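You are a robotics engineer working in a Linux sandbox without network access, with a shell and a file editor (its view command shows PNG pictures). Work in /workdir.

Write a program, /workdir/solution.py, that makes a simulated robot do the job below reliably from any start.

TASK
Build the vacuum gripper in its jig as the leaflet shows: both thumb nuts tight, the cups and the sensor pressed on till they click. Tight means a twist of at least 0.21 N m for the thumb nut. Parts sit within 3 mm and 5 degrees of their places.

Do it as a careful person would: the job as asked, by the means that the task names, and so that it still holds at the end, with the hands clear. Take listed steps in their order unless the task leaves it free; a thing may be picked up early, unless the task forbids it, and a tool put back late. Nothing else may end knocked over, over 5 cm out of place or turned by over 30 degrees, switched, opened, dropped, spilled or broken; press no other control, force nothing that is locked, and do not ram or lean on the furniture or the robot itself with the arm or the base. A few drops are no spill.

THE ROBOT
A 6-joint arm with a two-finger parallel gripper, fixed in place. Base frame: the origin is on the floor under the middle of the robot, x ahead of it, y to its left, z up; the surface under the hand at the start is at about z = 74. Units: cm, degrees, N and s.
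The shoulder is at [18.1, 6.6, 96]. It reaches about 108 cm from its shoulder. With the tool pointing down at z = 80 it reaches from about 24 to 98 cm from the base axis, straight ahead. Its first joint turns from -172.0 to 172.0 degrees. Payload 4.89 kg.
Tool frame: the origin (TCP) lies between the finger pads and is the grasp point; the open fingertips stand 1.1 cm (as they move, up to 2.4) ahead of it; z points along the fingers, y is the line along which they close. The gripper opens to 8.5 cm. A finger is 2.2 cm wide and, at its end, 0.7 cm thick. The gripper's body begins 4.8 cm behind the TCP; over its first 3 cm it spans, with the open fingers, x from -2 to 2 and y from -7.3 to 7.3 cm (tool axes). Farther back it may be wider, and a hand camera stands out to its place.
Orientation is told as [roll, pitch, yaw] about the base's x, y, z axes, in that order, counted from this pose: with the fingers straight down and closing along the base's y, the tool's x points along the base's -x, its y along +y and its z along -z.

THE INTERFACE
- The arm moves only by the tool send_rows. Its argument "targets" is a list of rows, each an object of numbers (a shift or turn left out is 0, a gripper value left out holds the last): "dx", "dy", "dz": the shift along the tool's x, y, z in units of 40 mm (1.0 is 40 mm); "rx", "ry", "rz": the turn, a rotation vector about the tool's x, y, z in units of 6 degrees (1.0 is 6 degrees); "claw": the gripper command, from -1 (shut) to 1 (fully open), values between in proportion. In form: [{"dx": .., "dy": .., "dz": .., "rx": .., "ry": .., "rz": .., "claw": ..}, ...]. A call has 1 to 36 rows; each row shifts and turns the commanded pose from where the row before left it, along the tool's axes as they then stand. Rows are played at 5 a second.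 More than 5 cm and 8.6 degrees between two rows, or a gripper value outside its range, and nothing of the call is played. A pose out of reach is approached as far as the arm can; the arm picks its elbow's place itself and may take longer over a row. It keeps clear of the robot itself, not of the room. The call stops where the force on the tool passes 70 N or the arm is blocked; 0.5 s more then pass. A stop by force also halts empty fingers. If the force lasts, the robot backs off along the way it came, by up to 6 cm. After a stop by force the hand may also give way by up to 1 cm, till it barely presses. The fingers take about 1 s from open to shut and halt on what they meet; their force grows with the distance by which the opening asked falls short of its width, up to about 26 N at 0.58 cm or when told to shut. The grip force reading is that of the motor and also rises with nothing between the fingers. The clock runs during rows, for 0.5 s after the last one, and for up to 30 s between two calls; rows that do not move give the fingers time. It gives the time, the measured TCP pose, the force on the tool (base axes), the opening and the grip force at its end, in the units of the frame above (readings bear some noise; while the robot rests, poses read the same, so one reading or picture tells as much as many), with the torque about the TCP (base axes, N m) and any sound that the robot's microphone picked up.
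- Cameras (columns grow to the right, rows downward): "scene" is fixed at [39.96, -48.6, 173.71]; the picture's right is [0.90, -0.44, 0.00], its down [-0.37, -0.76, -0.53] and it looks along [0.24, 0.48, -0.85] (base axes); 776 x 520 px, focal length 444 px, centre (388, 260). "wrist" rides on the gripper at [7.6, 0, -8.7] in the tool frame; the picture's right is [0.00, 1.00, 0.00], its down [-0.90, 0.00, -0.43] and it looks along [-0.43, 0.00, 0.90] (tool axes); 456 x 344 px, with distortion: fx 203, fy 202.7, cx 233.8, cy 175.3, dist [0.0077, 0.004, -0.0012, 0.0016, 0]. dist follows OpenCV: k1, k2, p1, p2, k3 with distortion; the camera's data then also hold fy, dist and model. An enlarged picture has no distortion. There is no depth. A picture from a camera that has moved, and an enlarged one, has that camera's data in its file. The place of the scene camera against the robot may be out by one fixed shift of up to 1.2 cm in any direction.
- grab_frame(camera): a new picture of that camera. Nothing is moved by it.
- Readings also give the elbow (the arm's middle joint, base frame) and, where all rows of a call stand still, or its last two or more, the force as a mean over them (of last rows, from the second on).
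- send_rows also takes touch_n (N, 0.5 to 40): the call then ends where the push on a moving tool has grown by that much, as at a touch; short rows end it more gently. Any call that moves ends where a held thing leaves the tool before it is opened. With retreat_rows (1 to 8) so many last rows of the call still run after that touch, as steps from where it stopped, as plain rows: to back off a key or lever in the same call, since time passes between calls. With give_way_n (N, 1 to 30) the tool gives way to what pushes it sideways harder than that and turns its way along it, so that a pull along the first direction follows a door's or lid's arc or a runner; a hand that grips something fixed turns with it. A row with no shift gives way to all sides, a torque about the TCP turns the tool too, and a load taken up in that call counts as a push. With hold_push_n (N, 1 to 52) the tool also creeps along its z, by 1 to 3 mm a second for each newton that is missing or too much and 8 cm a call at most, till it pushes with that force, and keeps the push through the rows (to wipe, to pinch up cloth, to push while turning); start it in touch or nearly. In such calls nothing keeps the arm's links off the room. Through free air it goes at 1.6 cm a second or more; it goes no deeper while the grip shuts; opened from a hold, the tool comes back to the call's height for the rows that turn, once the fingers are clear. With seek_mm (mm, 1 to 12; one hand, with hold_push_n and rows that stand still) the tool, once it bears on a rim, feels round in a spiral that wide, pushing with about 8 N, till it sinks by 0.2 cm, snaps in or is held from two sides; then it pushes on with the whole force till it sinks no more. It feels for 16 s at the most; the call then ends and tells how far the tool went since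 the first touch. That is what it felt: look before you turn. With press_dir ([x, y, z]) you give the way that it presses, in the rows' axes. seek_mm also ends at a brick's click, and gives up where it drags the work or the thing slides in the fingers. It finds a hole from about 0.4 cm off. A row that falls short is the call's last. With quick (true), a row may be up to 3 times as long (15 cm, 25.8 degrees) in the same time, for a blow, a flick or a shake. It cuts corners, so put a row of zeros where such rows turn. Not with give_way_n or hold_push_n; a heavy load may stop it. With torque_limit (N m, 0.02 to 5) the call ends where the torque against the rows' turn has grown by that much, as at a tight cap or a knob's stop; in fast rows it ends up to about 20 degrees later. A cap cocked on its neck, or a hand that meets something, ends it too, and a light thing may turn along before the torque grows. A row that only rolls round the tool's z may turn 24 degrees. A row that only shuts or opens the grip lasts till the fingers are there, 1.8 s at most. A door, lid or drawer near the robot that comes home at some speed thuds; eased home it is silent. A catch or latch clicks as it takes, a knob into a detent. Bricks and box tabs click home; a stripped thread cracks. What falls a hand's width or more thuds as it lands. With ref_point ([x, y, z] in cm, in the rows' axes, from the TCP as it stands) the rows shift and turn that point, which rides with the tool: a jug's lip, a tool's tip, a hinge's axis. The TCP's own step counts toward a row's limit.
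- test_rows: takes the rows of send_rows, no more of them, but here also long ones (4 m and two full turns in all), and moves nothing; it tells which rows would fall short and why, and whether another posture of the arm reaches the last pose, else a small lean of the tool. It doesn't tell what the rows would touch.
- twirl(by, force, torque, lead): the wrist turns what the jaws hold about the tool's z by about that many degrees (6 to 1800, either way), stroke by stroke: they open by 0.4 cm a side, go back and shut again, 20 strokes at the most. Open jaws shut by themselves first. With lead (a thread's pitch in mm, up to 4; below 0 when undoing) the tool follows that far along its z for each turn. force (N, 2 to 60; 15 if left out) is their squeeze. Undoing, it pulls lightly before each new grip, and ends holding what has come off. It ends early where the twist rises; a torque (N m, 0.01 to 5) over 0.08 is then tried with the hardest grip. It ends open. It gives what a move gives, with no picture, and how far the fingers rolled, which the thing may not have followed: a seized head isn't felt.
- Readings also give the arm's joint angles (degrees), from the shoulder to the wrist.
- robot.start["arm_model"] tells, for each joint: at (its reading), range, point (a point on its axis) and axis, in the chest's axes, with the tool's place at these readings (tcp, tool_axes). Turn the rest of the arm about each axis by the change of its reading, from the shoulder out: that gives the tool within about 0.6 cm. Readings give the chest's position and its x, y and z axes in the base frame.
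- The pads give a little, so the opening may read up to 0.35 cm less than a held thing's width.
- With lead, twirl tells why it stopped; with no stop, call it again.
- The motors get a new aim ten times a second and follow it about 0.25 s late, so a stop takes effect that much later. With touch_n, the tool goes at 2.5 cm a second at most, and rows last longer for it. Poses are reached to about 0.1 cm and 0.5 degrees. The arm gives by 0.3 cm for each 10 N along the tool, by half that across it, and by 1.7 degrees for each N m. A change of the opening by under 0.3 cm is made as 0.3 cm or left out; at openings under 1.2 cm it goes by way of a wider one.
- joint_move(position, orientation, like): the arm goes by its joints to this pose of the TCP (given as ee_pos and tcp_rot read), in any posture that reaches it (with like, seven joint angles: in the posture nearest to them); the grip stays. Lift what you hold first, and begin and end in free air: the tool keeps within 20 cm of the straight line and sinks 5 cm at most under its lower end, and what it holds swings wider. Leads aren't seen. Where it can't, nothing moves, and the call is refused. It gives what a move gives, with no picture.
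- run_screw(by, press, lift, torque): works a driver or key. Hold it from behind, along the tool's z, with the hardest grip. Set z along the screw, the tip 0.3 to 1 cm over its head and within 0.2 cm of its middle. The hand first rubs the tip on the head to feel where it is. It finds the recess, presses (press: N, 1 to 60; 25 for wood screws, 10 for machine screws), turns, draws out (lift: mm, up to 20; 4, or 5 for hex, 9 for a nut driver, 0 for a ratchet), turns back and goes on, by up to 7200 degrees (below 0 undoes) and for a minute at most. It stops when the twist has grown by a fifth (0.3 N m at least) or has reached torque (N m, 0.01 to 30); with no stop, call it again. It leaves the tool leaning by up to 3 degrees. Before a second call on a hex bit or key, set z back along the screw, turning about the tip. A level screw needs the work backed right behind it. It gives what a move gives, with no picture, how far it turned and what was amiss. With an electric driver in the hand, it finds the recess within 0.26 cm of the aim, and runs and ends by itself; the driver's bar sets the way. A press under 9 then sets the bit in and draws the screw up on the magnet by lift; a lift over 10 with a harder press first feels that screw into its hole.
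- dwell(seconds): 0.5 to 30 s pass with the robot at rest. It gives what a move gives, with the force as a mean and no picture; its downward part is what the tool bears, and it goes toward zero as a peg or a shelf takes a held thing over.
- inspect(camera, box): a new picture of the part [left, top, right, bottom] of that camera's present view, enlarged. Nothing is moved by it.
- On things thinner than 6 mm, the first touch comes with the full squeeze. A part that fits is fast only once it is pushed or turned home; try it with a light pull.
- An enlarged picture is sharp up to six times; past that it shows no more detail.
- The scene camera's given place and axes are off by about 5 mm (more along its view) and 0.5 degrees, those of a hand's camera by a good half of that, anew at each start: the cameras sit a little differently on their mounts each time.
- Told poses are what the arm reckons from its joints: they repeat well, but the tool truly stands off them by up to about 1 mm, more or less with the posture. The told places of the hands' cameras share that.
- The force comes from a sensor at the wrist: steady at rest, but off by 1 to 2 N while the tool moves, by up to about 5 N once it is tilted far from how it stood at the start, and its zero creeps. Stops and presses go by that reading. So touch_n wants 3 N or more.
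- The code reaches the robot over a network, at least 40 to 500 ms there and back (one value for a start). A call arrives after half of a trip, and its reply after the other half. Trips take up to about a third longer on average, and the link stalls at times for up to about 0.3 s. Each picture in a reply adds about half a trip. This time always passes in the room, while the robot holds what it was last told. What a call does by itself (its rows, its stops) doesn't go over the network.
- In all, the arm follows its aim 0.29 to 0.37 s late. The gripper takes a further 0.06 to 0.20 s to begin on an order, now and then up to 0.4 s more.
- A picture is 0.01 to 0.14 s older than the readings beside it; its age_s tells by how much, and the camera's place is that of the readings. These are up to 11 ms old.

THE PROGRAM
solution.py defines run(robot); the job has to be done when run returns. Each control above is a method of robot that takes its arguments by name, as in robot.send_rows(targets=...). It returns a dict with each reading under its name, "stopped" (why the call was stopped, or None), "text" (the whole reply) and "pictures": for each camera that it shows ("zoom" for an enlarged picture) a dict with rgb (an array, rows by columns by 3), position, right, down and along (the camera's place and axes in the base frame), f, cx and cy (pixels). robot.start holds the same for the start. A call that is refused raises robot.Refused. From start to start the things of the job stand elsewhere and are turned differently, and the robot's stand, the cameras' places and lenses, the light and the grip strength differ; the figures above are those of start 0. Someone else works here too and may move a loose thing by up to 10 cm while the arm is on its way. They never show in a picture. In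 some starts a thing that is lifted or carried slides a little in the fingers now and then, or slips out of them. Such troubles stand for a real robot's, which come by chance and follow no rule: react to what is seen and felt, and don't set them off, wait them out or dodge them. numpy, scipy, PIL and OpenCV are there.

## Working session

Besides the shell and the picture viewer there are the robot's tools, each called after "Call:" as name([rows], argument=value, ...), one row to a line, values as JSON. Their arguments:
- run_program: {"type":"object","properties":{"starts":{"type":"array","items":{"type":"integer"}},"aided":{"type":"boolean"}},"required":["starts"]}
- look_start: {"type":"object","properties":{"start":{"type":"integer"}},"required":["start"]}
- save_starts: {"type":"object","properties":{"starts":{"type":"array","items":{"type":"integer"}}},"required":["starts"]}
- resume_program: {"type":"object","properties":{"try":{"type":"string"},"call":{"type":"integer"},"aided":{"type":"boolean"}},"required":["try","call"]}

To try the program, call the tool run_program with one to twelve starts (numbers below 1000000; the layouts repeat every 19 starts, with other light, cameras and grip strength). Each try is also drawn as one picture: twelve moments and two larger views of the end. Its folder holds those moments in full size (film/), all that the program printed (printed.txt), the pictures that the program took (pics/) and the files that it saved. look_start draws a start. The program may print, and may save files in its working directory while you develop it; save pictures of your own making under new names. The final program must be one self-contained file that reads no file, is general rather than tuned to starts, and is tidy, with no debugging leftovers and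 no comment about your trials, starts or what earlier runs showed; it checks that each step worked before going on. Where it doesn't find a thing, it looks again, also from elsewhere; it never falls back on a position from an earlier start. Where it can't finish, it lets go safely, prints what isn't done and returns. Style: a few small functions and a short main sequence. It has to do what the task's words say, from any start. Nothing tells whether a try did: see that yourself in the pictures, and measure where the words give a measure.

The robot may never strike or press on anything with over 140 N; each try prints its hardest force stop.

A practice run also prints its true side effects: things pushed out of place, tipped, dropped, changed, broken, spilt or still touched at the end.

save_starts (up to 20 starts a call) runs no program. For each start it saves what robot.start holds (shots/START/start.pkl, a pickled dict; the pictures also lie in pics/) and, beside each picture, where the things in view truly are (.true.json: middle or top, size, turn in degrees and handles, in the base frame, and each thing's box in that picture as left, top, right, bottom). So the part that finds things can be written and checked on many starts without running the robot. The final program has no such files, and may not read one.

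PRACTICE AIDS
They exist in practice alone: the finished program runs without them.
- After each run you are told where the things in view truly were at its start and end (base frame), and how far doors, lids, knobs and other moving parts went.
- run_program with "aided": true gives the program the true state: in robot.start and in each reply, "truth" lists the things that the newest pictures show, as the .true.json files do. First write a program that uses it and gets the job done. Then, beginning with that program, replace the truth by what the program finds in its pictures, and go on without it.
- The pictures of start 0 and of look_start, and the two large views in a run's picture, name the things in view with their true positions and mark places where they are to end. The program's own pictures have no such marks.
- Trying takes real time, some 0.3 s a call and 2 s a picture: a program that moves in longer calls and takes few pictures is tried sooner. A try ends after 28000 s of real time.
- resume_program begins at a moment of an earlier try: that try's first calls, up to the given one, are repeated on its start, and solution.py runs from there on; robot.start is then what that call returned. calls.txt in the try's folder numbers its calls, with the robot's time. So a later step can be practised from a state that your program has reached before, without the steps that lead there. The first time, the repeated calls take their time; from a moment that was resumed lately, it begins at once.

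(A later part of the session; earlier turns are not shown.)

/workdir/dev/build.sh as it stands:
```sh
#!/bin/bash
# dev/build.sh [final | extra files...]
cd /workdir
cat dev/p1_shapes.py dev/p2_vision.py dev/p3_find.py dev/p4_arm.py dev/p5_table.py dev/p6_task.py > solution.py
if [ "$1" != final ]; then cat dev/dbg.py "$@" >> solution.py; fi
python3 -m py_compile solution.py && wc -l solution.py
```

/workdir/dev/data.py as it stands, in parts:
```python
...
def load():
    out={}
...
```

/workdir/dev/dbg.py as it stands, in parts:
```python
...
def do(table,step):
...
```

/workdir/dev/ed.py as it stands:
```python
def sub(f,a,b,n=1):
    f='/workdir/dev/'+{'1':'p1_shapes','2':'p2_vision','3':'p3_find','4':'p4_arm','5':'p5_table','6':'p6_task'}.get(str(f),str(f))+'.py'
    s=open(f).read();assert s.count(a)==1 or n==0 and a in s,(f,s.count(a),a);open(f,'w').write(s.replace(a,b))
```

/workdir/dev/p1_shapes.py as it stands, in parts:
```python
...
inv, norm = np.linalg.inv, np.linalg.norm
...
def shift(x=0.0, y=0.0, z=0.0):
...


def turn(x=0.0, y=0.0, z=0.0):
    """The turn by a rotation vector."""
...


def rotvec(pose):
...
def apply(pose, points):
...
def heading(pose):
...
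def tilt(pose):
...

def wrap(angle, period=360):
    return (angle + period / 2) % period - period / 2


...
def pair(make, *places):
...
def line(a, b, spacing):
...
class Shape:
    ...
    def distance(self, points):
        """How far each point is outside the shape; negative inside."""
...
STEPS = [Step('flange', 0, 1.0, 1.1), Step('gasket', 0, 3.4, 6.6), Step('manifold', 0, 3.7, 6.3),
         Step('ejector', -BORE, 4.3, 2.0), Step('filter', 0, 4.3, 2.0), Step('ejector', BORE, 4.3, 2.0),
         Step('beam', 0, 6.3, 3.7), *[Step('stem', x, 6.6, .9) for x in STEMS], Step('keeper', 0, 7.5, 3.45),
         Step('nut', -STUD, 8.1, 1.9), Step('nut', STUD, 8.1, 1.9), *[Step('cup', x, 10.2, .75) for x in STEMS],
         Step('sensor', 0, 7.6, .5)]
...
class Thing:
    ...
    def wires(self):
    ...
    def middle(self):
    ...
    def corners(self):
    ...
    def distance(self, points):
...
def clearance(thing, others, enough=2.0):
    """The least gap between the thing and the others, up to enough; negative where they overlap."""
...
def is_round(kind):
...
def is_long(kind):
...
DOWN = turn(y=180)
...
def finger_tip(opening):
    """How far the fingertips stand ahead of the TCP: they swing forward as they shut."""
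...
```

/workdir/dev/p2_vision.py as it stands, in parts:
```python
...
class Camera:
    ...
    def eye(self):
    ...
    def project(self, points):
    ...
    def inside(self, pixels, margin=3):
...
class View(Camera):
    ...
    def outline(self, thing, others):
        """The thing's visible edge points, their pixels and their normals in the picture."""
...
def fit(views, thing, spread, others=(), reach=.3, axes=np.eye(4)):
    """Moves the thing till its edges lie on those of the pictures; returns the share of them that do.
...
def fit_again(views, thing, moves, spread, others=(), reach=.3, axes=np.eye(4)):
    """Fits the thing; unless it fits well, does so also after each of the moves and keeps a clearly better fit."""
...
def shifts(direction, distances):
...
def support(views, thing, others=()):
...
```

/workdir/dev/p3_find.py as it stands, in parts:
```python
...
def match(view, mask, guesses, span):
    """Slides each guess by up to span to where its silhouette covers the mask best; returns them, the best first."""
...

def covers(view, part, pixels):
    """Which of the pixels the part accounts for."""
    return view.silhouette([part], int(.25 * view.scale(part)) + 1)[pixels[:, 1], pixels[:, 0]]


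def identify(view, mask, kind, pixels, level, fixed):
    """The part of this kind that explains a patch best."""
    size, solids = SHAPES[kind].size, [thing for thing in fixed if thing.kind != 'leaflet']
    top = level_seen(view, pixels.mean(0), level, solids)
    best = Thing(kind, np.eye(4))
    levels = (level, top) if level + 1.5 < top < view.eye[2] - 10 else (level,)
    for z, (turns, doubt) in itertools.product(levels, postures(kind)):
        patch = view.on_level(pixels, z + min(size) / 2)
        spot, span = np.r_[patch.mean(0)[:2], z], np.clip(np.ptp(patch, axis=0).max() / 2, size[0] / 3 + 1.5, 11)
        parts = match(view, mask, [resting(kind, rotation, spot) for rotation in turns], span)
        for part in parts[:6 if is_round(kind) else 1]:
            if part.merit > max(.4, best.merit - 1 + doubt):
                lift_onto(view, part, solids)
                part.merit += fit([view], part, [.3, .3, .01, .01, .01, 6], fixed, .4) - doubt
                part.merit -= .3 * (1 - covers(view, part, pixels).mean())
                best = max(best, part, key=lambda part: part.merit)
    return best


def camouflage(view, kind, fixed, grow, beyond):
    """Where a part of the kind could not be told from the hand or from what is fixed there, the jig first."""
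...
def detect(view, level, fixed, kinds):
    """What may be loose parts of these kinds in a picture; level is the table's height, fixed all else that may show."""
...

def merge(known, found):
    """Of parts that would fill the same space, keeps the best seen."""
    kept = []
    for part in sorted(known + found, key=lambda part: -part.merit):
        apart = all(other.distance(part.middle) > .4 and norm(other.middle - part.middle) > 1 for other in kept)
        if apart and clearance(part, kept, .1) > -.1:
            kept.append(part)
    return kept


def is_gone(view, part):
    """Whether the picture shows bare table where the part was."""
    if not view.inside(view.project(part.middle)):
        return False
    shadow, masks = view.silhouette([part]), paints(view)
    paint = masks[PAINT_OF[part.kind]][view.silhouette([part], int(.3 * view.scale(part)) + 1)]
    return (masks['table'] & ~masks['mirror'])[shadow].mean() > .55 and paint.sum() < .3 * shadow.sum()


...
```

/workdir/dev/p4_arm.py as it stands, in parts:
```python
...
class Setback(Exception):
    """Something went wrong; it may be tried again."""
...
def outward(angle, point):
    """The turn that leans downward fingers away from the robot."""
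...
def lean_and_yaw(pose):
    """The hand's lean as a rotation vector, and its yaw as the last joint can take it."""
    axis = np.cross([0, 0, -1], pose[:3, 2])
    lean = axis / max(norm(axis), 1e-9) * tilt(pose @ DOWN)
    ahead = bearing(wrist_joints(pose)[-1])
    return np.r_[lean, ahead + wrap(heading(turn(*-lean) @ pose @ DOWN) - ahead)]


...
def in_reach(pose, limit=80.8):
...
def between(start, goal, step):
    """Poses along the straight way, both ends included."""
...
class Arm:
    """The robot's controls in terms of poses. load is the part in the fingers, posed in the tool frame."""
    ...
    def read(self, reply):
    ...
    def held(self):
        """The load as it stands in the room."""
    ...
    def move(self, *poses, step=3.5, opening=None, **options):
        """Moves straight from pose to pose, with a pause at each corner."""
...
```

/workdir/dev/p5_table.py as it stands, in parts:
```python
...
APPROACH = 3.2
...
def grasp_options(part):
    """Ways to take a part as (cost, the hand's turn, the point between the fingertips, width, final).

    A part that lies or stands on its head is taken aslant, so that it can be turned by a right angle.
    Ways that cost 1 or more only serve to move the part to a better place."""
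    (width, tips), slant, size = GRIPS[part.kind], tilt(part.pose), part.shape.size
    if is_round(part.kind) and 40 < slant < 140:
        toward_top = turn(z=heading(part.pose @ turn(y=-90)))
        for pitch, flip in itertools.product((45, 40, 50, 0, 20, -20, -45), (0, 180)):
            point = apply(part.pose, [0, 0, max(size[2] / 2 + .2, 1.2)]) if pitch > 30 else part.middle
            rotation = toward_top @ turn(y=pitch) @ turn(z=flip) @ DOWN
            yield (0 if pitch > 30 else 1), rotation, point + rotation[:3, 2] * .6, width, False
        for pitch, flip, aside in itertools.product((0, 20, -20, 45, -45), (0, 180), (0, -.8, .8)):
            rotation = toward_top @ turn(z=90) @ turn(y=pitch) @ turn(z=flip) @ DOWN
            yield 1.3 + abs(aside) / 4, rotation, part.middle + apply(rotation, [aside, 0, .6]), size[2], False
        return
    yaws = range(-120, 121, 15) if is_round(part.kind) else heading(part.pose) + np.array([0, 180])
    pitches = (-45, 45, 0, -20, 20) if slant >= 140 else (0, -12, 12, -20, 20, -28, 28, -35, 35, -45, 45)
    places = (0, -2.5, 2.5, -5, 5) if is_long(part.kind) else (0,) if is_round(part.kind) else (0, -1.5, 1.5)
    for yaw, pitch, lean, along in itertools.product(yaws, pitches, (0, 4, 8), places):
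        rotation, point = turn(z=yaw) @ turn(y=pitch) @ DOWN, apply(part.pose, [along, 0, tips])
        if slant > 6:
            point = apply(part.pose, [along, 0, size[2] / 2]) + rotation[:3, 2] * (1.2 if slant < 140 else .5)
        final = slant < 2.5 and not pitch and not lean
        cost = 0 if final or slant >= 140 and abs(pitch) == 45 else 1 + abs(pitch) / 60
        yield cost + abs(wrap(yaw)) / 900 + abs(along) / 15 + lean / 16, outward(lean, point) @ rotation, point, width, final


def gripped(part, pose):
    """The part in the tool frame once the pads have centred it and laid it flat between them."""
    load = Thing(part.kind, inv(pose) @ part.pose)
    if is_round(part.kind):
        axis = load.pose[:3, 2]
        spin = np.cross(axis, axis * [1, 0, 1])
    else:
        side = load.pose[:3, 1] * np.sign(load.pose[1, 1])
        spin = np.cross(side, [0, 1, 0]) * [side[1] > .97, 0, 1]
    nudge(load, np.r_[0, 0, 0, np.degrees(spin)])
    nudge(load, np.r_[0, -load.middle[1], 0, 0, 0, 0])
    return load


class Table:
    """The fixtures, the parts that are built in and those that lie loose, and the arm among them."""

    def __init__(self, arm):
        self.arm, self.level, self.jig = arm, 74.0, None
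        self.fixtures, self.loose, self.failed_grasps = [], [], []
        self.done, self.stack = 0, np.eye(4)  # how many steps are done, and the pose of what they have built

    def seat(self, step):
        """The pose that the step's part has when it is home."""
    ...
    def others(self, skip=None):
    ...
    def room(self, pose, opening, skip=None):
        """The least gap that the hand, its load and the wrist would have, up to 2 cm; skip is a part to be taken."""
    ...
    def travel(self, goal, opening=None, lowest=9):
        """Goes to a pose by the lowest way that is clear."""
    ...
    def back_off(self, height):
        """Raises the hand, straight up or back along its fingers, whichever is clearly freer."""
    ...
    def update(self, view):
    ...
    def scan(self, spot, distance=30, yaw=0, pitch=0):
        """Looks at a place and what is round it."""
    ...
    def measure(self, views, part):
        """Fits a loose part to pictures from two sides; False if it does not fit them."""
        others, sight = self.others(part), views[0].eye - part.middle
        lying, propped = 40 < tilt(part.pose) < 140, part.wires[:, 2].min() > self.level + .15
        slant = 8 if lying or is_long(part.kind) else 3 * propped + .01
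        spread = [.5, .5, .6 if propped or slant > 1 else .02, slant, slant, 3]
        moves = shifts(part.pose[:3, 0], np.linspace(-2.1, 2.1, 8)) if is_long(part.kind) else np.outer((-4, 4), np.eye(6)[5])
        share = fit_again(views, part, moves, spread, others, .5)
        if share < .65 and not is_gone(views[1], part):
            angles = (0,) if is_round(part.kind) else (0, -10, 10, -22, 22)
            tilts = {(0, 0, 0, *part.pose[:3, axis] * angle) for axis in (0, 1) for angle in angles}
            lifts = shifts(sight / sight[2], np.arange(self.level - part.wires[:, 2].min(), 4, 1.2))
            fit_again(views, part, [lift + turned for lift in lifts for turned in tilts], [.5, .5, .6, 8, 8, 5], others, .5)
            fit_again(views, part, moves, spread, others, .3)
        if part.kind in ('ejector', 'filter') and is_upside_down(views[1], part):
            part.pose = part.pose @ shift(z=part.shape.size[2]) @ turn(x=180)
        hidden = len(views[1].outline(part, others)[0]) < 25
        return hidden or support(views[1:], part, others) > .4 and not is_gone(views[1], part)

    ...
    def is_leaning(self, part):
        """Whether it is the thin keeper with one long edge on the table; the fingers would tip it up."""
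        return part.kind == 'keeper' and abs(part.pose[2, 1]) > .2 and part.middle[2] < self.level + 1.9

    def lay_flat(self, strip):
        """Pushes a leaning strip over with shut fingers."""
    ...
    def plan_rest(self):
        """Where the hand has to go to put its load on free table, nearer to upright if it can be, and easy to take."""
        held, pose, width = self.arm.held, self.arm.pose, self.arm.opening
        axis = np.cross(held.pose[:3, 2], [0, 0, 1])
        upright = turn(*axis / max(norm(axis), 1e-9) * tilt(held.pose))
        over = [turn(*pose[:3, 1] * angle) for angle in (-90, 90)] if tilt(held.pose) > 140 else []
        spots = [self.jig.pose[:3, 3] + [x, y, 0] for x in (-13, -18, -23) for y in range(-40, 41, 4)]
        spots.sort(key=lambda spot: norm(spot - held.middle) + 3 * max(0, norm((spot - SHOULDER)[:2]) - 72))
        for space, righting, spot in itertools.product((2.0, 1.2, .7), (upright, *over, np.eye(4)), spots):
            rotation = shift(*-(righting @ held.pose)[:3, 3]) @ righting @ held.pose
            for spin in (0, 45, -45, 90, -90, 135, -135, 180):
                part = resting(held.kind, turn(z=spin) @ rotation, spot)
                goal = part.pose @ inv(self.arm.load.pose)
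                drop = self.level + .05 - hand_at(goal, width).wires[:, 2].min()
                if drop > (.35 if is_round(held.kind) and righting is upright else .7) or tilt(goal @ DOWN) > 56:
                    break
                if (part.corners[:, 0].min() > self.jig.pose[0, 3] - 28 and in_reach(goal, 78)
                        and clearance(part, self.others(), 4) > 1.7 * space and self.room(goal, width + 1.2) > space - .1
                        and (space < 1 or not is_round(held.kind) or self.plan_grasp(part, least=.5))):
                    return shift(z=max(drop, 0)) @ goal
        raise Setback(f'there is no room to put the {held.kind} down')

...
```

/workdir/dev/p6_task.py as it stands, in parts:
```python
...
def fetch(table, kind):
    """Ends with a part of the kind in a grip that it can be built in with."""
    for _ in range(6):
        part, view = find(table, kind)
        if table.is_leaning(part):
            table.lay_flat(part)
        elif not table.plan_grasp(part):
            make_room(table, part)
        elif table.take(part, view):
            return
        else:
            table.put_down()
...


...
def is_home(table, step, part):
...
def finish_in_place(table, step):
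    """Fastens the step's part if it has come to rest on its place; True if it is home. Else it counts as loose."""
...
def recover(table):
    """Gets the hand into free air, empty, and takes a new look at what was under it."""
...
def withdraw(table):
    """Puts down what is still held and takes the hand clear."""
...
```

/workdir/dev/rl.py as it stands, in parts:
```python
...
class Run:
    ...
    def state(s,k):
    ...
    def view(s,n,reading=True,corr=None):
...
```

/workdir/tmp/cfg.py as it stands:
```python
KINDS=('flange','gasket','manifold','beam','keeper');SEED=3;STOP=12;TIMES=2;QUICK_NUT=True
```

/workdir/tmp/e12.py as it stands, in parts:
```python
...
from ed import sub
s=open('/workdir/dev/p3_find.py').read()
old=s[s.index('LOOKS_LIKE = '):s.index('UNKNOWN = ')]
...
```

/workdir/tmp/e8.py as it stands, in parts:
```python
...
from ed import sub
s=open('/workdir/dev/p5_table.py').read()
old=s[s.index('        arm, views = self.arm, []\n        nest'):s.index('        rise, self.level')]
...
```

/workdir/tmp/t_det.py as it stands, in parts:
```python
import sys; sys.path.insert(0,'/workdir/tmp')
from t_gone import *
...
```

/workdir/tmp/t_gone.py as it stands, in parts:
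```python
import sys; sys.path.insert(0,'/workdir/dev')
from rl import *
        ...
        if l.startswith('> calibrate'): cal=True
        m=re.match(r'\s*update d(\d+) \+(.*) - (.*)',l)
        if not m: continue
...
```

```bash
cd /workdir && cat > tmp/e14.py <<'EOF'
import sys; sys.path.insert(0,'/workdir/dev')
from ed import sub
s=open('/workdir/dev/p5_table.py').read()
old=s[s.index('    yaws = range(-120'):s.index('def gripped')]
sub(5,old,'''    frame = part.pose @ shift(*-apply(inv(part.pose), [0, 0, 0]) * 0)
''') if 0 else None
sub(5,old,'''    yaws = range(-120, 121, 15) if is_round(part.kind) else heading(part.pose) + np.array([0, 180])
    pitches = (-45, 45, 0, -20, 20) if slant >= 140 else (0, -12, 12, -20, 20, -28, 28, -35, 35, -45, 45)
    places = (0, -2.5, 2.5, -5, 5) if is_long(part.kind) else (0,) if is_round(part.kind) else (0, -1.5, 1.5)
    lying = inv(righting(part.pose)) if 6 < slant < 140 else np.eye(4)
    for yaw, pitch, lean, along in itertools.product(yaws, pitches, (0, 4, 8), places):
        rotation, point = turn(z=yaw) @ turn(y=pitch) @ DOWN, apply(part.pose, [along, 0, tips])
        if slant >= 140:
            point = part.middle + rotation[:3, 2] * .5
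        final = slant < 2.5 and not pitch and not lean
        cost = 0 if final or slant >= 140 and abs(pitch) == 45 else 1 + abs(pitch) / 60
        cost += abs(wrap(yaw)) / 900 + abs(along) / 15 + lean / 16
        yield cost, outward(lean, point) @ lying @ rotation, point, width, final


''')
sub(5,"else heading(part.pose) + np.array([0, 180])","else heading(righting(part.pose) @ part.pose) + np.array([0, 180])")
sub(5,'''        axis = np.cross(held.pose[:3, 2], [0, 0, 1])
        upright = turn(*axis / max(norm(axis), 1e-9) * tilt(held.pose))
''','''        upright = righting(held.pose)
''')
sub(5,'for space, righting, spot in','for space, swing, spot in')
sub(5,'rotation = shift(*-(righting @ held.pose)[:3, 3]) @ righting @ held.pose','rotation = shift(*-(swing @ held.pose)[:3, 3]) @ swing @ held.pose')
sub(5,'and righting is upright','and swing is upright')
sub(1,'''def wrap(''','''def righting(pose):
    """The least turn that stands the pose upright."""
    axis = np.cross(pose[:3, 2], [0, 0, 1])
    return turn(*axis / max(norm(axis), 1e-9) * tilt(pose))


def wrap(''')
sub(4,'''    axis = np.cross([0, 0, -1], pose[:3, 2])
    lean = axis / max(norm(axis), 1e-9) * tilt(pose @ DOWN)
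''','''    lean = -rotvec(righting(pose @ DOWN))
''')
sub(3,'''                part.merit -= .3 * (1 - covers(view, part, pixels).mean())
                best = max(best, part, key=lambda part: part.merit)
    return best
''','''                part.merit -= .3 * (1 - covers(view, part, pixels).mean())
                best = max(best, part, key=lambda part: part.merit)
    if best.merit > .6 and not is_round(kind):
        best.merit += fit_propped([view], best, level, fixed)
    return best
''')
sub(3,'''def covers(''','''def fit_propped(views, part, level, others):
    """Tries whether a part that fits badly lies aslant or on something; returns by how much it then fits better."""
    sight, before = views[0].eye - part.middle, support(views, part, others)
    angles = (0,) if is_round(part.kind) else (0, -15, 15, -35, 35)
    tilts = {(0, 0, 0, *part.pose[:3, axis] * angle * (1, .6)[axis]) for axis in (0, 1) for angle in angles}
    lifts = shifts(sight / sight[2], np.arange(level - part.wires[:, 2].min(), 7, 1.2 if is_round(part.kind) else 2))
    guess, spread = copy.copy(part), [.5, .5, 1, 10, 10, 5]
    if before < .75 and sum(len(view.outline(part, others)[0]) for view in views) > 40:
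        fit_again(views, guess, [lift + turned for lift in lifts for turned in tilts], spread, others, .5)
        after = fit(views, guess, spread, others)
        if after > max(.6, before + .12) and guess.wires[:, 2].min() > level - .5:
            part.pose = guess.pose
            return after - before
    return 0


def covers(''')
s=open('/workdir/dev/p5_table.py').read()
old=s[s.index('        share = fit_again(views, part, moves, spread, others, .5)'):s.index("        if part.kind in ('ejector', 'filter') and")]
sub(5,old,'''        fit_again(views, part, moves, spread, others, .5)
        if not is_gone(views[1], part) and fit_propped(views, part, self.level, others):
            fit_again(views, part, moves, spread, others, .3)
''')
sub(5,"        others, sight = self.others(part), views[0].eye - part.middle\n","        others = self.others(part)\n")
sub(5,"slant = 8 if lying or is_long(part.kind) else 3 * propped + .01","slant = 8 if lying or is_long(part.kind) else 3 * (propped or tilt(part.pose) % 180 > 1) + .01")
s=open('/workdir/dev/p3_find.py').read()
old=s[s.index('def merge('):s.index('def is_gone')]
sub(3,old,'''def are_rivals(part, other):
    """Whether two findings fill the same space. A flat part may well lie on a round one."""
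    if is_round(part.kind) != is_round(other.kind) and min(part.merit, other.merit) > 1.5:
        return False
    return other.distance(part.middle) < .4 or norm(other.middle - part.middle) < 1 or clearance(part, [other], .1) < -.1


def merge(known, found):
    """Of rival findings, keeps the best seen."""
    kept = []
    for part in sorted(known + found, key=lambda part: -part.merit):
        if not any(are_rivals(part, other) for other in kept):
            kept.append(part)
    return kept


''')
EOF
python3 tmp/e14.py; dev/build.sh; cat > tmp/t_fl.py <<'EOF'
import sys,time; sys.path.insert(0,'/workdir/tmp')
from t_gone import *
for name,kind,k in (('015_start44','flange',0),('017_start40','gasket',1),('017_start41','gasket',1),('017_start42','gasket',1),('017_start44','gasket',1))[int(sys.argv[1])::2]:
    r=Run(name); i=[k for k,l in enumerate(r.lines) if 'DROPPED' in l][-1]; st=r.state(k); n=0
    fixed=st['fixtures']+[Thing(s.kind,st['stack']@shift(s.x,0,s.z)) for s in STEPS[:k]]
    tr=[l for l in r.lines[i:] if 'truth' in l][0]; print(name,tr); c=np.array(eval(tr[tr.index('['):])[0][0])
    for l in r.lines[i:]:
        m=re.match(r'\s*update d(\d+)',l)
        if m and r.D[int(m[1])] in r.P and n<5:
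            v=r.view(r.D[int(m[1])])
            if not v.inside(v.project(c),30): continue
            t=time.time();f=detect(v,r.level,fixed,{kind}); n+=1
            print('  ',m[1],[(p.middle.round(1).tolist(),round(tilt(p.pose)),round(heading(p.pose)),'%.2f'%p.merit) for p in f],'%.1fs'%(time.time()-t))
EOF
export OMP_NUM_THREADS=1 OPENBLAS_NUM_THREADS=1; python3 tmp/t_fl.py 0 > tmp/o0 & python3 tmp/t_fl.py 1; wait; cat tmp/o0
```

```text
1573 solution.py
017_start40   truth gasket [([56.1, -17.6, 75.4], 15, -91.0)]
   045 [([56.3, -17.5, 74.2], 0, 87, '1.66')] 0.1s
   051 [([56.1, -17.7, 75.3], 15, 89, '1.78')] 0.1s
   060 [([56.1, -17.6, 75.4], 14, 89, '1.81')] 1.1s
   061 [([56.2, -17.6, 75.4], 15, 88, '1.88')] 0.1s
   062 [([56.2, -17.7, 75.4], 15, 89, '1.64')] 1.1s
017_start42   truth gasket [([71.2, 12.2, 75.5], 33, -88.0)]
   102 [([71.2, 12.1, 75.5], 33, 92, '1.74')] 1.4s
   107 [([71.2, 12.1, 75.5], 33, 92, '1.93')] 1.6s
   111 [([71.3, 12.0, 75.5], 31, 92, '1.83')] 1.3s
   116 [([71.2, 12.1, 75.5], 33, 92, '1.94')] 1.6s
   120 [([71.3, 12.1, 75.5], 31, 92, '1.81')] 1.4s
015_start44   truth flange [([81.4, -3.1, 79.8], 10, -90.0)]
   027 [([81.7, -3.1, 80.4], 0, 90, '1.69')] 4.0s
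   042 [([81.4, -3.0, 79.5], 9, 90, '1.83')] 2.3s
   043 [([81.4, -3.0, 79.7], 9, 90, '1.79')] 3.9s
   044 [] 2.4s
   045 [([81.5, -2.8, 80.4], 0, 91, '1.28')] 2.4s
017_start41   truth gasket [([61.2, 3.6, 75.2], 13, -89.0)]
   032 [([61.1, 3.7, 75.5], 14, 90, '1.88')] 0.1s
   037 [([61.1, 3.6, 75.2], 13, 90, '1.87')] 1.1s
   038 [([61.1, 3.7, 75.3], 14, 90, '1.90')] 0.1s
   039 [([61.1, 3.7, 75.2], 13, 90, '1.87')] 1.1s
   040 [([61.1, 3.7, 75.4], 14, 90, '1.91')] 0.1s
017_start44   truth gasket [([82.0, -3.0, 83.1], 13, -90.0)]
   045 [] 1.9s
   052 [] 0.1s
   053 [([81.6, -3.2, 76.1], 36, 90, '1.30')] 3.8s
   062 [] 1.9s
   063 [] 1.9s
```

```bash
cd /workdir && cat > tmp/e15.py <<'EOF'
import sys; sys.path.insert(0,'/workdir/dev')
from ed import sub
sub(3,'''    levels = (level, top) if level + 1.5 < top < view.eye[2] - 10 else (level,)
''','''    levels = [level] + [z for z in (top, top + 5)[:2 - is_round(kind)] if top > level + 1.5 and z < view.eye[2] - 10]
''')
sub(5,'''        self.loose.remove(part)
        self.update(view)
''','''        part.merit = 0 if is_round(part.kind) else .9 + fit([view], part, [.3, .3, .3, 2, 2, 2], self.others(part))
        if part.merit < 1.6:
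            self.loose.remove(part)
        self.update(view)
''')
sub(6,'''        if expected and share > .7 and is_home(table, step, part):
            break
''','''        if expected and share > .7 and is_home(table, step, part):
            break
    if share and not is_round(step.kind):
        share += fit_propped(views, part, table.level, table.fixed)
''')
EOF
python3 tmp/e15.py; dev/build.sh; export OMP_NUM_THREADS=1 OPENBLAS_NUM_THREADS=1; python3 tmp/t_fl.py 0 | tail -6 & python3 tmp/t_det.py 1 | cut -c1-250; wait
```

```text
1577 solution.py
017_start44   truth gasket [([82.0, -3.0, 83.1], 13, -90.0)]
   045 [([82.1, -3.1, 82.7], 0, 91, '1.67')] 0.2s
   052 [([82.0, -3.0, 83.2], 13, 90, '1.72')] 3.1s
   053 [([82.1, -2.9, 83.2], 12, 89, '1.83')] 2.7s
   062 [([82.1, -2.9, 83.1], 13, 90, '1.74')] 2.9s
   063 [([82.0, -2.9, 83.2], 12, 90, '1.73')] 2.8s
012_start26 20 min 1.40 [('keeper', 33)] {'stem': [('1.91', [60.0, -4.0, 76.0], 0), ('1.91', [88.0, 5.0, 76.0], 0), ('1.86', [85.0, 11.0, 76.0], 0), ('1.86', [81.0, -12.0, 76.0], 0), ('1.40', [70.0, -19.0, 76.0], 0)]} 12s
012_start36 19 min 1.61 [('sensor', 180)] {} 13s
013_start26 19 min 1.51 [('ejector', 90), ('keeper', 33)] {} 12s
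013_start5 20 min 1.18 [] {'stem': [('1.91', [77.0, -22.0, 76.0], 0), ('1.89', [77.0, -14.0, 76.0], 0), ('1.82', [93.0, -15.0, 76.0], 0)], 'ejector': [('1.93', [70.0, -5.0, 75.0], 0), ('1.91', [99.0, -14.0, 75.0], 0), ('1.86', [53.0, -4.0, 75.0], 0)]
014_start39 19 min 1.58 [('manifold', 2)] {'stem': [('1.84', [61.0, 10.0, 76.0], 0), ('1.83', [56.0, -16.0, 76.0], 0), ('1.82', [76.0, -46.0, 76.0], 0)], 'ejector': [('1.73', [54.0, -12.0, 76.0], 0), ('1.72', [42.0, -10.0, 76.0], 0), ('1.63', [68.0, 
014_start55 19 min 1.66 [] {} 10s
```

```bash
cd /workdir && cat > tmp/e16.py <<'EOF'
import sys; sys.path.insert(0,'/workdir/dev')
from ed import sub
sub(5,'''    def plan_rest(self):''','''    def drag_clear(self, part):
        """Sets the shut fingers on a part that they cannot get round, and draws it to where it has more room."""
        others, top = self.others(part), part.middle + [0, 0, level_seen_from_above(part)]
        pulls = [apply(turn(z=angle), [5, 0, 0]) for angle in range(0, 360, 30)]
        gaps = [[clearance(Thing(part.kind, shift(*pull * share) @ part.pose), others) for share in (0, .25, .5, 1)] for pull in pulls]
        for gap, pull in sorted(zip(gaps, pulls), key=lambda pair: -sum(pair[0])):
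            for yaw, lean in itertools.product((0, 90, -90, 45, -45), (0, 15, -15, 30, -30)):
                start = shift(*top) @ turn(z=yaw) @ turn(y=lean) @ DOWN @ shift(z=-finger_tip(0))
                way = [start @ shift(z=-APPROACH), *between(start, shift(*pull) @ start, 1.5)]
                if min(gap) > gap[0] - .15 and all(in_reach(at, 80) and self.room(at, 0, part) > .1 for at in way):
                    self.travel(way[0], .1)
                    self.arm.move(start @ shift(z=.8), step=.3, touch_n=3)
                    self.arm.move(shift(*pull) @ self.arm.pose, step=.4, hold_push_n=4)
                    self.loose.remove(part)
                    self.back_off(APPROACH)
                    return self.scan(part.middle + pull)
        raise Setback(f'there is no room to take the {part.kind}')

    def plan_rest(self):''')
sub(5,"others, top = self.others(part), part.middle + [0, 0, level_seen_from_above(part)]",
"others, plumb = self.others(part), line(part.middle + [0, 0, 6], part.middle, .05)\n        top = plumb[part.distance(plumb).clip(0).argmin()]")
sub(6,'''    """Moves aside a loose neighbour that keeps the fingers from a part."""''','''    """Moves aside a loose neighbour that keeps the fingers from a part, or else the part itself."""''')
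sub(6,'''    raise Setback(f'there is no room to take the {part.kind}')
''','''    table.drag_clear(part)
''')
sub('dbg',"'scan_jig','lay_flat')","'scan_jig','lay_flat','drag_clear')")
EOF
python3 tmp/e16.py; cat > dev/resume.py <<'EOF'

# ======== DEV ONLY: resume at a step of an earlier run (needs FROM, STEP, STOP)
def run(robot):
    st=pickle.load(open('/workdir/runs/%s/state%02d.pkl'%(FROM,STEP),'rb'))
    arm=Arm.__new__(Arm);arm.robot,arm.load,arm.sounds=robot,None,[];arm.read(robot.dwell(seconds=.5))
    arm.lens=robot.grab_frame(camera='wrist')['pictures']['wrist'];arm.mount,arm.correction=st['mount'],st['corr']
    table=Table(arm);table.level,table.stack,table.done=st['level'],st['stack'],st['done']
    for k in('fixtures','loose'):
        for kind,pose,merit in st[k]: t=Thing(kind,pose);t.merit=merit;getattr(table,k).append(t)
    table.jig=table.fixtures[0]
    try:
        recover(table)
        if finish_in_place(table,STEPS[STEP]): table.done+=1
        for step in STEPS[table.done:STOP]: do(table,step);table.done+=1
        print('ok')
    except (Setback,Defeat) as e: print('Stopped',e)
    withdraw(table)
EOF
n=$(grep -n DROPPED runs/017_start42/log.txt | tail -1 | cut -d: -f1); sed -n "$n,+5p" runs/017_start42/log.txt | cut -c1-100; echo "FROM,STEP,STOP='017_start42',1,2" > tmp/cfg.py; dev/build.sh tmp/cfg.py dev/resume.py; cp -r runs/017_start42/state01.pkl tmp/
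```

```text
  DROPPED gasket carry row 5 (74.15 12.02 88.20|-0.1 -0.1 90.0)
  . 208 (74.15 12.02 88.20|-0.2 -0.1 90.0) F[-0.1  0.4  0.2] w0.00 t466.1 
 !! line_up Setback('test drop')
 > recover  t466 r452
  . 209 (74.17 12.05 93.18|-0.2 -0.1 90.0) F[-0.2  0.5 -0.3] w0.00 t467.9 
  . 210 (74.17 12.04 94.17|-0.2 -0.1 90.0) F[ 0.5  0.4 -0.9] w0.00 t468.8 
1614 solution.py
```

```bash
cd /workdir && cat > dev/mkresume.sh <<'EOF'
#!/bin/bash
# dev/mkresume.sh run step stop [extra files] -> solution.py that resumes
cd /workdir
python3 -c "
import base64;print('STATE=%r;STEP,STOP=$2,$3'%base64.b64encode(open('runs/$1/state%02d.pkl'%$2,'rb').read()))" > tmp/cfg2.py
shift 3; dev/build.sh "$@" tmp/cfg2.py dev/resume.py
EOF
chmod +x dev/mkresume.sh; sed -i "s|    st=pickle.load.*|    import base64;st=pickle.loads(base64.b64decode(STATE))|" dev/resume.py; dev/mkresume.sh 017_start42 1 2
```

```text
1614 solution.py
```

Call:
resume_program(try="017_start42", call=210)

```text
start 42: the program ran to its end; ended at 773 s after 125 calls; force stops 0; side effects: none; picture: runs/018_start42/film.png
truly, at the start (base frame, cm): arm flange middle [63.8, 5.3, 78.5], turned 8.0 degrees; flat gasket middle [73.2, 48.3, 75.2], turned -93.0 degrees; vacuum manifold middle [51.5, 10.6, 75.3], turned -78.0 degrees; gripper beam middle [86.4, 37.6, 74.6], turned -175.0 degrees; keeper strip middle [89.8, -9.7, 75.3], turned -89.0 degrees; ejector cartridge middle [61.0, -26.7, 75.6], turned -106.0 degrees; filter cartridge middle [85.5, -1.4, 75.6], turned 70.0 degrees; ejector cartridge middle [85.5, 22.6, 75.6], turned -141.0 degrees; cup stem middle [91.7, 7.5, 76.2], turned -163.0 degrees; cup stem middle [67.1, -8.0, 76.2], turned 168.0 degrees; cup stem middle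 [58.0, -8.6, 76.2], turned -4.0 degrees; cup stem middle [59.8, -20.8, 76.2], turned 105.0 degrees; thumb nut middle [82.6, 49.5, 74.7], turned -171.0 degrees; thumb nut middle [62.6, 39.2, 74.7], turned 34.0 degrees; suction cup middle [65.6, -24.8, 75.2], turned -71.0 degrees; suction cup middle [53.4, -0.4, 75.2], turned -2.0 degrees
truly, at the end (base frame, cm): arm flange middle [77.0, 12.0, 79.5], turned 90.0 degrees; flat gasket middle [77.0, 11.9, 77.5], turned -90.0 degrees; vacuum manifold middle [51.5, 10.6, 75.3], turned -78.0 degrees; gripper beam middle [86.4, 37.6, 74.6], turned -175.0 degrees; keeper strip middle [89.8, -9.7, 75.3], turned -89.0 degrees; ejector cartridge middle [61.0, -26.7, 75.6], turned -106.0 degrees; filter cartridge middle [85.5, -1.4, 75.6], turned 70.0 degrees; ejector cartridge middle [85.5, 22.6, 75.6], turned -141.0 degrees; cup stem middle [91.7, 7.5, 76.2], turned -163.0 degrees; cup stem middle [67.1, -8.0, 76.2], turned 168.0 degrees; cup stem middle [58.0, -8.6, 76.2], turned -4.0 degrees; cup stem middle [59.8, -20.8, 76.2], turned 105.0 degrees; thumb nut middle [82.6, 49.5, 74.7], turned -171.0 degrees; thumb nut middle [62.6, 39.2, 74.7], turned 34.0 degrees; suction cup middle [65.6, -24.8, 75.2], turned -71.0 degrees; suction cup middle [53.4, -0.4, 75.2], turned -2.0 degrees
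Trying again: the fingers missed the gasket.
Trying again: the fingers missed the gasket.
Trying again: the fingers missed the gasket.
Trying again: the fingers missed the gasket.
Trying again: the fingers missed the gasket.
ok
```

```bash
cd /workdir && dev/build.sh; grep -E '> take|drag|< take|!!|fit measure|put_down' -A0 runs/018_start42/log.txt | grep -v '^--' | cut -c1-150; grep -B5 -m2 '!!' runs/018_start42/log.txt | cut -c1-150
```

```text
1596 solution.py
 > take  gasket(71.30 12.13 75.36|-32.9 1.4 91.8) m1.85  t504 r366
  fit measure gasket 0.95 d [-0.    0.02 -0.02] [-0.   0.1 -0. ] (71.30 12.16 75.34|-32.8 1.4 91.7) d015
 !! take Setback('the fingers missed the gasket')
 > take  gasket(71.08 12.05 75.05|-27.1 -0.2 89.9) m1.96  t547 r410
  fit measure gasket 0.93 d [ 0.   -0.01  0.05] [-0.4  0.1 -0.1] (71.08 12.04 75.10|-27.0 0.3 89.8) d027
 !! take Setback('the fingers missed the gasket')
 > take  gasket(70.14 12.03 74.53|-13.6 0.3 89.6) m1.98  t593 r454
  fit measure gasket 0.98 d [ 0.    0.01 -0.09] [ 0.   1.3 -0.1] (70.14 12.04 74.44|-12.3 0.2 89.6) d037
 !! take Setback('the fingers missed the gasket')
 > take  gasket(70.67 11.98 74.54|-14.3 0.0 90.0) m2.05  t640 r500
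  fit measure gasket 0.97 d [-0.    0.02  0.02] [ 0.2 -0.6  0.1] (70.67 12.00 74.57|-14.9 -0.2 90.1) d047
 !! take Setback('the fingers missed the gasket')
 > take  gasket(68.11 11.80 74.00|-0.0 0.0 87.9) m1.97  t691 r546
  fit measure gasket 0.95 d [ 0.01 -0.06  0.  ] [-0.   0.   0.2] (68.12 11.74 74.00|-0.0 0.0 88.1) d055
 !! take Setback('the fingers missed the gasket')
 > take  gasket(66.44 11.79 74.00|-0.0 0.0 88.2) m1.93  t734 r579
  fit measure gasket 0.93 d [-0.01  0.05 -0.01] [ 0.  -0.  -0.1] (66.43 11.85 73.99|-0.0 -0.0 88.1) d063
 < take True
  . 16 (68.68 12.15 80.34|32.9 -1.3 -88.1) F[-0.4  0.   0.4] w6.07 t513.0 
  . 17 (70.34 12.17 77.60|32.5 -1.6 -88.6) F[-0.8 -0.6  0.1] w6.07 t515.0 
  . 18 (70.32 12.17 77.55|32.4 -1.5 -88.6) F[-1.  -0.7  0.6] w6.07 t516.3 ['stopped in row 3: TOUCH']
  . 19 (70.36 12.17 77.96|32.9 -1.4 -88.5) F[-0.3 -1.  -0.3] w0.00 t518.5 ['stopped in row 1: the held thing left the tool']
  . 20 (70.36 12.18 77.98|32.9 -1.4 -88.5) F[-0.3 -1.  -0.2] w6.16 t520.3 
 !! take Setback('the fingers missed the gasket')
--
  . 33 (68.60 11.97 80.36|-30.9 -0.5 89.9) F[-0.8 -0.4  0.1] w6.12 t559.8 
  . 34 (70.19 12.00 77.54|-30.8 -0.5 89.9) F[-1.2 -0.2  0.2] w6.12 t561.8 
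  . 35 (70.15 12.02 77.48|-30.8 -0.5 89.9) F[-1.3 -0.3  0.6] w6.12 t563.0 ['stopped in row 3: TOUCH']
  . 36 (70.13 11.99 77.57|-31.2 -0.3 89.9) F[-2.4 -0.9  3.9] w0.00 t564.9 
  . 37 (70.20 11.95 77.49|-31.1 -0.6 89.9) F[ 0. -1.  2.] w6.21 t566.7 
 !! take Setback('the fingers missed the gasket')
```

```bash
cd /workdir && cat > tmp/e17.py <<'EOF'
import sys; sys.path.insert(0,'/workdir/dev')
from ed import sub
sub(5,'''        """Whether it is the thin keeper with one long edge on the table; the fingers would tip it up."""
        return part.kind == 'keeper' and abs(part.pose[2, 1]) > .2 and part.middle[2] < self.level + 1.9
''','''        """Whether it is a thin part with one long edge on the table; the fingers would tip it up or slide over it."""
        return part.shape.size[2] < 1 and abs(part.pose[2, 1]) > .2 and part.middle[2] < self.level + 1.9

    def is_wedged(self, part):
        """Whether it lies close to something and the fingers have failed at it more than once."""
        failures = sum(norm(old[:3, 3] - part.middle) < 6 for old in self.failed_grasps)
        return failures > 1 and part.corners[:, 2].ptp() < 99 and clearance(part, self.others(part)) < 1.5
''')
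sub(5,"failures > 1 and part.corners[:, 2].ptp() < 99 and","failures > 1 and")
sub(5,'''                    self.loose.remove(part)
                    self.back_off(APPROACH)
''','''                    self.back_off(APPROACH)
                    self.loose.remove(part)
                    self.failed_grasps.clear()
''')
sub(6,'''        if table.is_leaning(part):
            table.lay_flat(part)
        elif not''','''        if table.is_leaning(part) and kind == 'keeper':
            table.lay_flat(part)
        elif table.is_leaning(part) or table.is_wedged(part):
            table.drag_clear(part)
        elif not''')
EOF
python3 tmp/e17.py; grep -B7 '!!' runs/018_start42/log.txt | tail -8 | cut -c1-130; dev/mkresume.sh 017_start42 1 2
```

```text
  fit measure gasket 0.95 d [ 0.01 -0.06  0.  ] [-0.   0.   0.2] (68.12 11.74 74.00|-0.0 0.0 88.1) d055
  < plan_grasp G(67.83 11.69 76.70|-7.8 -1.7 88.2) o6.1 False s-1.17
  . 84 (67.34 11.66 79.79|-7.9 -1.6 88.1) F[-0.1  0.4  0.1] w6.12 t699.7 
  . 85 (67.91 11.66 76.77|-7.9 -1.6 88.6) F[0.1 0.  0.3] w6.12 t701.7 
  . 86 (67.90 11.66 76.38|-7.8 -1.5 88.6) F[0.2 0.1 1. ] w6.12 t703.3 ['stopped in row 5: TOUCH']
  . 87 (67.90 11.72 76.49|-7.8 -1.7 88.5) F[-0.4 -0.1  3.3] w0.00 t705.2 
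  . 88 (67.87 11.64 76.39|-8.0 -1.6 88.5) F[ 1.2 -0.1  1.6] w6.21 t707.1 
 !! take Setback('the fingers missed the gasket')
1622 solution.py
```

Call:
resume_program(try="017_start42", call=210)

```text
start 42: the program ran to its end; ended at 1114 s after 225 calls; force stops 0; side effects: none; picture: runs/019_start42/film.png
truly, at the start (base frame, cm): arm flange middle [63.8, 5.3, 78.5], turned 8.0 degrees; flat gasket middle [73.2, 48.3, 75.2], turned -93.0 degrees; vacuum manifold middle [51.5, 10.6, 75.3], turned -78.0 degrees; gripper beam middle [86.4, 37.6, 74.6], turned -175.0 degrees; keeper strip middle [89.8, -9.7, 75.3], turned -89.0 degrees; ejector cartridge middle [61.0, -26.7, 75.6], turned -106.0 degrees; filter cartridge middle [85.5, -1.4, 75.6], turned 70.0 degrees; ejector cartridge middle [85.5, 22.6, 75.6], turned -141.0 degrees; cup stem middle [91.7, 7.5, 76.2], turned -163.0 degrees; cup stem middle [67.1, -8.0, 76.2], turned 168.0 degrees; cup stem middle [58.0, -8.6, 76.2], turned -4.0 degrees; cup stem middle [59.8, -20.8, 76.2], turned 105.0 degrees; thumb nut middle [82.6, 49.5, 74.7], turned -171.0 degrees; thumb nut middle [62.6, 39.2, 74.7], turned 34.0 degrees; suction cup middle [65.6, -24.8, 75.2], turned -71.0 degrees; suction cup middle [53.4, -0.4, 75.2], turned -2.0 degrees
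truly, at the end (base frame, cm): arm flange middle [77.0, 12.0, 79.5], turned 90.0 degrees; flat gasket middle [70.9, 12.1, 75.2], turned -90.0 degrees; vacuum manifold middle [51.5, 10.6, 75.3], turned -78.0 degrees; gripper beam middle [86.4, 37.6, 74.6], turned -175.0 degrees; keeper strip middle [89.8, -9.7, 75.3], turned -89.0 degrees; ejector cartridge middle [61.0, -26.7, 75.6], turned -106.0 degrees; filter cartridge middle [85.5, -1.4, 75.6], turned 70.0 degrees; ejector cartridge middle [85.5, 22.6, 75.6], turned -141.0 degrees; cup stem middle [91.7, 7.5, 76.2], turned -163.0 degrees; cup stem middle [67.1, -8.0, 76.2], turned 168.0 degrees; cup stem middle [58.0, -8.6, 76.2], turned -4.0 degrees; cup stem middle [59.8, -20.8, 76.2], turned 105.0 degrees; thumb nut middle [82.6, 49.5, 74.7], turned -171.0 degrees; thumb nut middle [62.6, 39.2, 74.7], turned 34.0 degrees; suction cup middle [65.6, -24.8, 75.2], turned -71.0 degrees; suction cup middle [53.4, -0.4, 75.2], turned -2.0 degrees
Trying again: the gasket cannot be got into a good grip.
Trying again: the gasket cannot be got into a good grip.
Trying again: there is no room to take the gasket.
Trying again: there is no room to take the gasket.
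Trying again: there is no room to take the gasket.
Trying again: there is no room to take the gasket.
Trying again: there is no room to take the gasket.
Trying again: there is no room to take the gasket.
Trying again: there is no room to take the gasket.
Trying again: there is no room to take the gasket.
Trying again: there is no room to take the gasket.
Trying again: there is no room to take the gasket.
Trying again: there is no room to take the gasket.
Trying again: there is no room to take the gasket.
Stopped the gasket could not be built in
```

```bash
cd /workdir && dev/build.sh; grep -A9 '> drag' runs/019_start42/log.txt | cut -c1-170 | head -44
```

```text
1604 solution.py
 > drag_clear  gasket(71.29 12.15 75.35|-32.8 1.3 91.7) m1.85 t505 r33
  . 14 (71.27 12.08 81.26|-0.2 -0.1 0.1) F[-0.4 -0.7  0.4] w0.00 t509.7 
  . 15 (71.28 12.16 78.84|-0.2 -0.1 0.1) F[-0.2  0.1  0.8] w0.00 t512.4 ['stopped in row 11: TOUCH']
  . 16 (66.32 12.16 77.07|-0.2 -0.2 0.1) F[ 0.2 -0.5 -0.1] w0.00 t515.8 
  . 17 (66.28 12.16 80.27|-0.2 -0.1 0.1) F[ 0.3  0.5 -0.4] w0.00 t517.1 
  . 18 (68.72 12.20 96.31|0.1 -0.2 0.1) F[-0.4  0.   0. ] w8.51 t518.9 
  fit fit_propped beam 0.87 d [ 0.07 -0.63  0.07] [ 0.7 -0.2 -4.4] (86.57 37.43 74.07|0.7 -0.3 5.3) d015
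  fit fit_propped beam 0.88 d [-0.01 -0.01  0.01] [-0.  0.  0.] (86.57 37.42 74.08|0.6 -0.3 5.3) d016
  fit fit_propped gasket 0.95 d [ 0.48  0.14 -1.44] [ -0.4 -14.4  -0.2] (71.42 12.13 75.16|-14.4 0.9 92.0) d017
  fit fit_propped gasket 0.95 d [-0.09  0.    0.2 ] [ -1.2 -14.9  -0.1] (71.36 12.13 75.37|-29.2 2.6 91.4) d018
--
 > drag_clear  gasket(71.29 12.10 75.36|-32.5 1.7 91.9) m1.87 t528 r54
  . 22 (71.21 12.09 81.32|0.0 -0.1 -0.2) F[-0.2 -0.5  0.3] w0.00 t532.5 
  . 23 (71.17 12.09 78.78|0.0 -0.1 -0.3) F[-0.2  0.   0.7] w0.00 t535.4 ['stopped in row 11: TOUCH']
  . 24 (66.29 12.10 76.99|0.0 -0.1 -0.3) F[-0.5 -0.4  0.5] w0.00 t538.7 
  . 25 (66.22 12.08 80.21|0.0 -0.1 -0.3) F[ 0.  -0.5 -0.7] w0.00 t540.1 
  . 26 (68.65 12.18 96.40|0.1 0.1 -0.0) F[ 0.  -0.5 -0.7] w8.51 t541.8 
  fit fit_propped beam 0.88 d [ 0.04 -0.62  0.08] [ 0.6 -0.1 -4.1] (86.54 37.41 74.08|0.6 -0.2 5.3) d024
  fit fit_propped beam 0.88 d [-0.01 -0.02  0.02] [-0.1  0.   0. ] (86.52 37.39 74.10|0.6 -0.2 5.3) d025
  fit fit_propped gasket 0.97 d [ 0.38  0.14 -1.25] [ -1.9 -29.7  -0.2] (71.28 12.13 75.36|-29.6 2.9 91.4) d026
  fit fit_propped gasket 0.97 d [-0.02 -0.    0.06] [-0.6 -0.4 -0.2] (71.26 12.12 75.43|-30.0 3.5 91.2) d027
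--
 > drag_clear  gasket(71.28 12.13 75.36|-32.2 1.7 92.0) m1.85 t549 r73
  . 30 (71.21 12.15 81.23|0.1 -0.2 -0.0) F[ 0.2 -0.3  0.6] w0.00 t554.3 
  . 31 (71.19 12.18 78.79|0.1 -0.2 -0.1) F[-0.3 -0.1  1.2] w0.00 t557.1 ['stopped in row 11: TOUCH']
  . 32 (66.35 12.17 77.00|0.1 -0.3 -0.1) F[0.7 0.3 0.4] w0.00 t560.5 
  . 33 (66.28 12.17 80.15|0.1 -0.2 -0.1) F[-0.7  0.1 -0.6] w0.00 t561.8 
  . 34 (68.66 12.25 96.49|0.0 -0.1 -0.1) F[-0.5  0.3 -0.5] w8.51 t563.6 
  fit fit_propped gasket 0.95 d [ 0.47  0.12 -1.41] [ -0.3 -13.7  -0.1] (71.34 12.13 75.19|-13.7 0.8 92.1) d033
  fit fit_propped gasket 0.95 d [-0.08  0.    0.16] [ -0.6 -14.8   0. ] (71.29 12.13 75.37|-28.5 1.9 91.7) d034
  update d035 + gasket(71.29 12.13 75.37|-28.5 1.9 91.7) m1.82 - 
 < plan_grasp G(70.25 12.10 77.71|36.4 -0.6 -88.4) o6.1 False s-0.87
--
 > drag_clear  gasket(71.27 12.11 75.36|-32.2 1.6 91.9) m1.85 t570 r94
  . 38 (71.20 12.09 81.22|-0.3 -0.2 -0.2) F[ 0.  -0.4  0.1] w0.00 t575.0 
  . 39 (71.18 12.09 78.77|0.1 0.1 0.2) F[-0.6 -0.4  0.8] w0.00 t577.8 ['stopped in row 11: TOUCH']
  . 40 (66.30 12.07 76.86|0.1 0.1 0.2) F[-0.1  0.1  0.3] w0.00 t581.2 
  . 41 (66.23 12.07 80.07|0.1 0.1 0.2) F[-0.4  0.2  0. ] w0.00 t582.7 
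  . 42 (68.61 12.14 96.45|0.1 -0.4 -0.3) F[-0.4 -0.1 -0.2] w8.49 t584.5 
  fit fit_propped beam 0.87 d [ 0.06 -0.6   0.07] [ 0.7 -0.2 -4.1] (86.56 37.42 74.07|0.7 -0.3 5.3) d040
  fit fit_propped beam 0.87 d [-0.02 -0.03  0.03] [-0.1  0.1  0.1] (86.53 37.39 74.10|0.6 -0.2 5.4) d041
  fit fit_propped gasket 0.88 d [ 0.34  0.08 -1.01] [ 0.4 -7.8 -0.1] (71.18 12.04 75.58|-7.8 -0.1 92.2) d042
  fit fit_propped gasket 0.90 d [ 0.16  0.07 -0.5 ] [-1.1 -7.8 -0.2] (71.36 12.11 75.08|-15.6 1.3 91.9) d043
--
```

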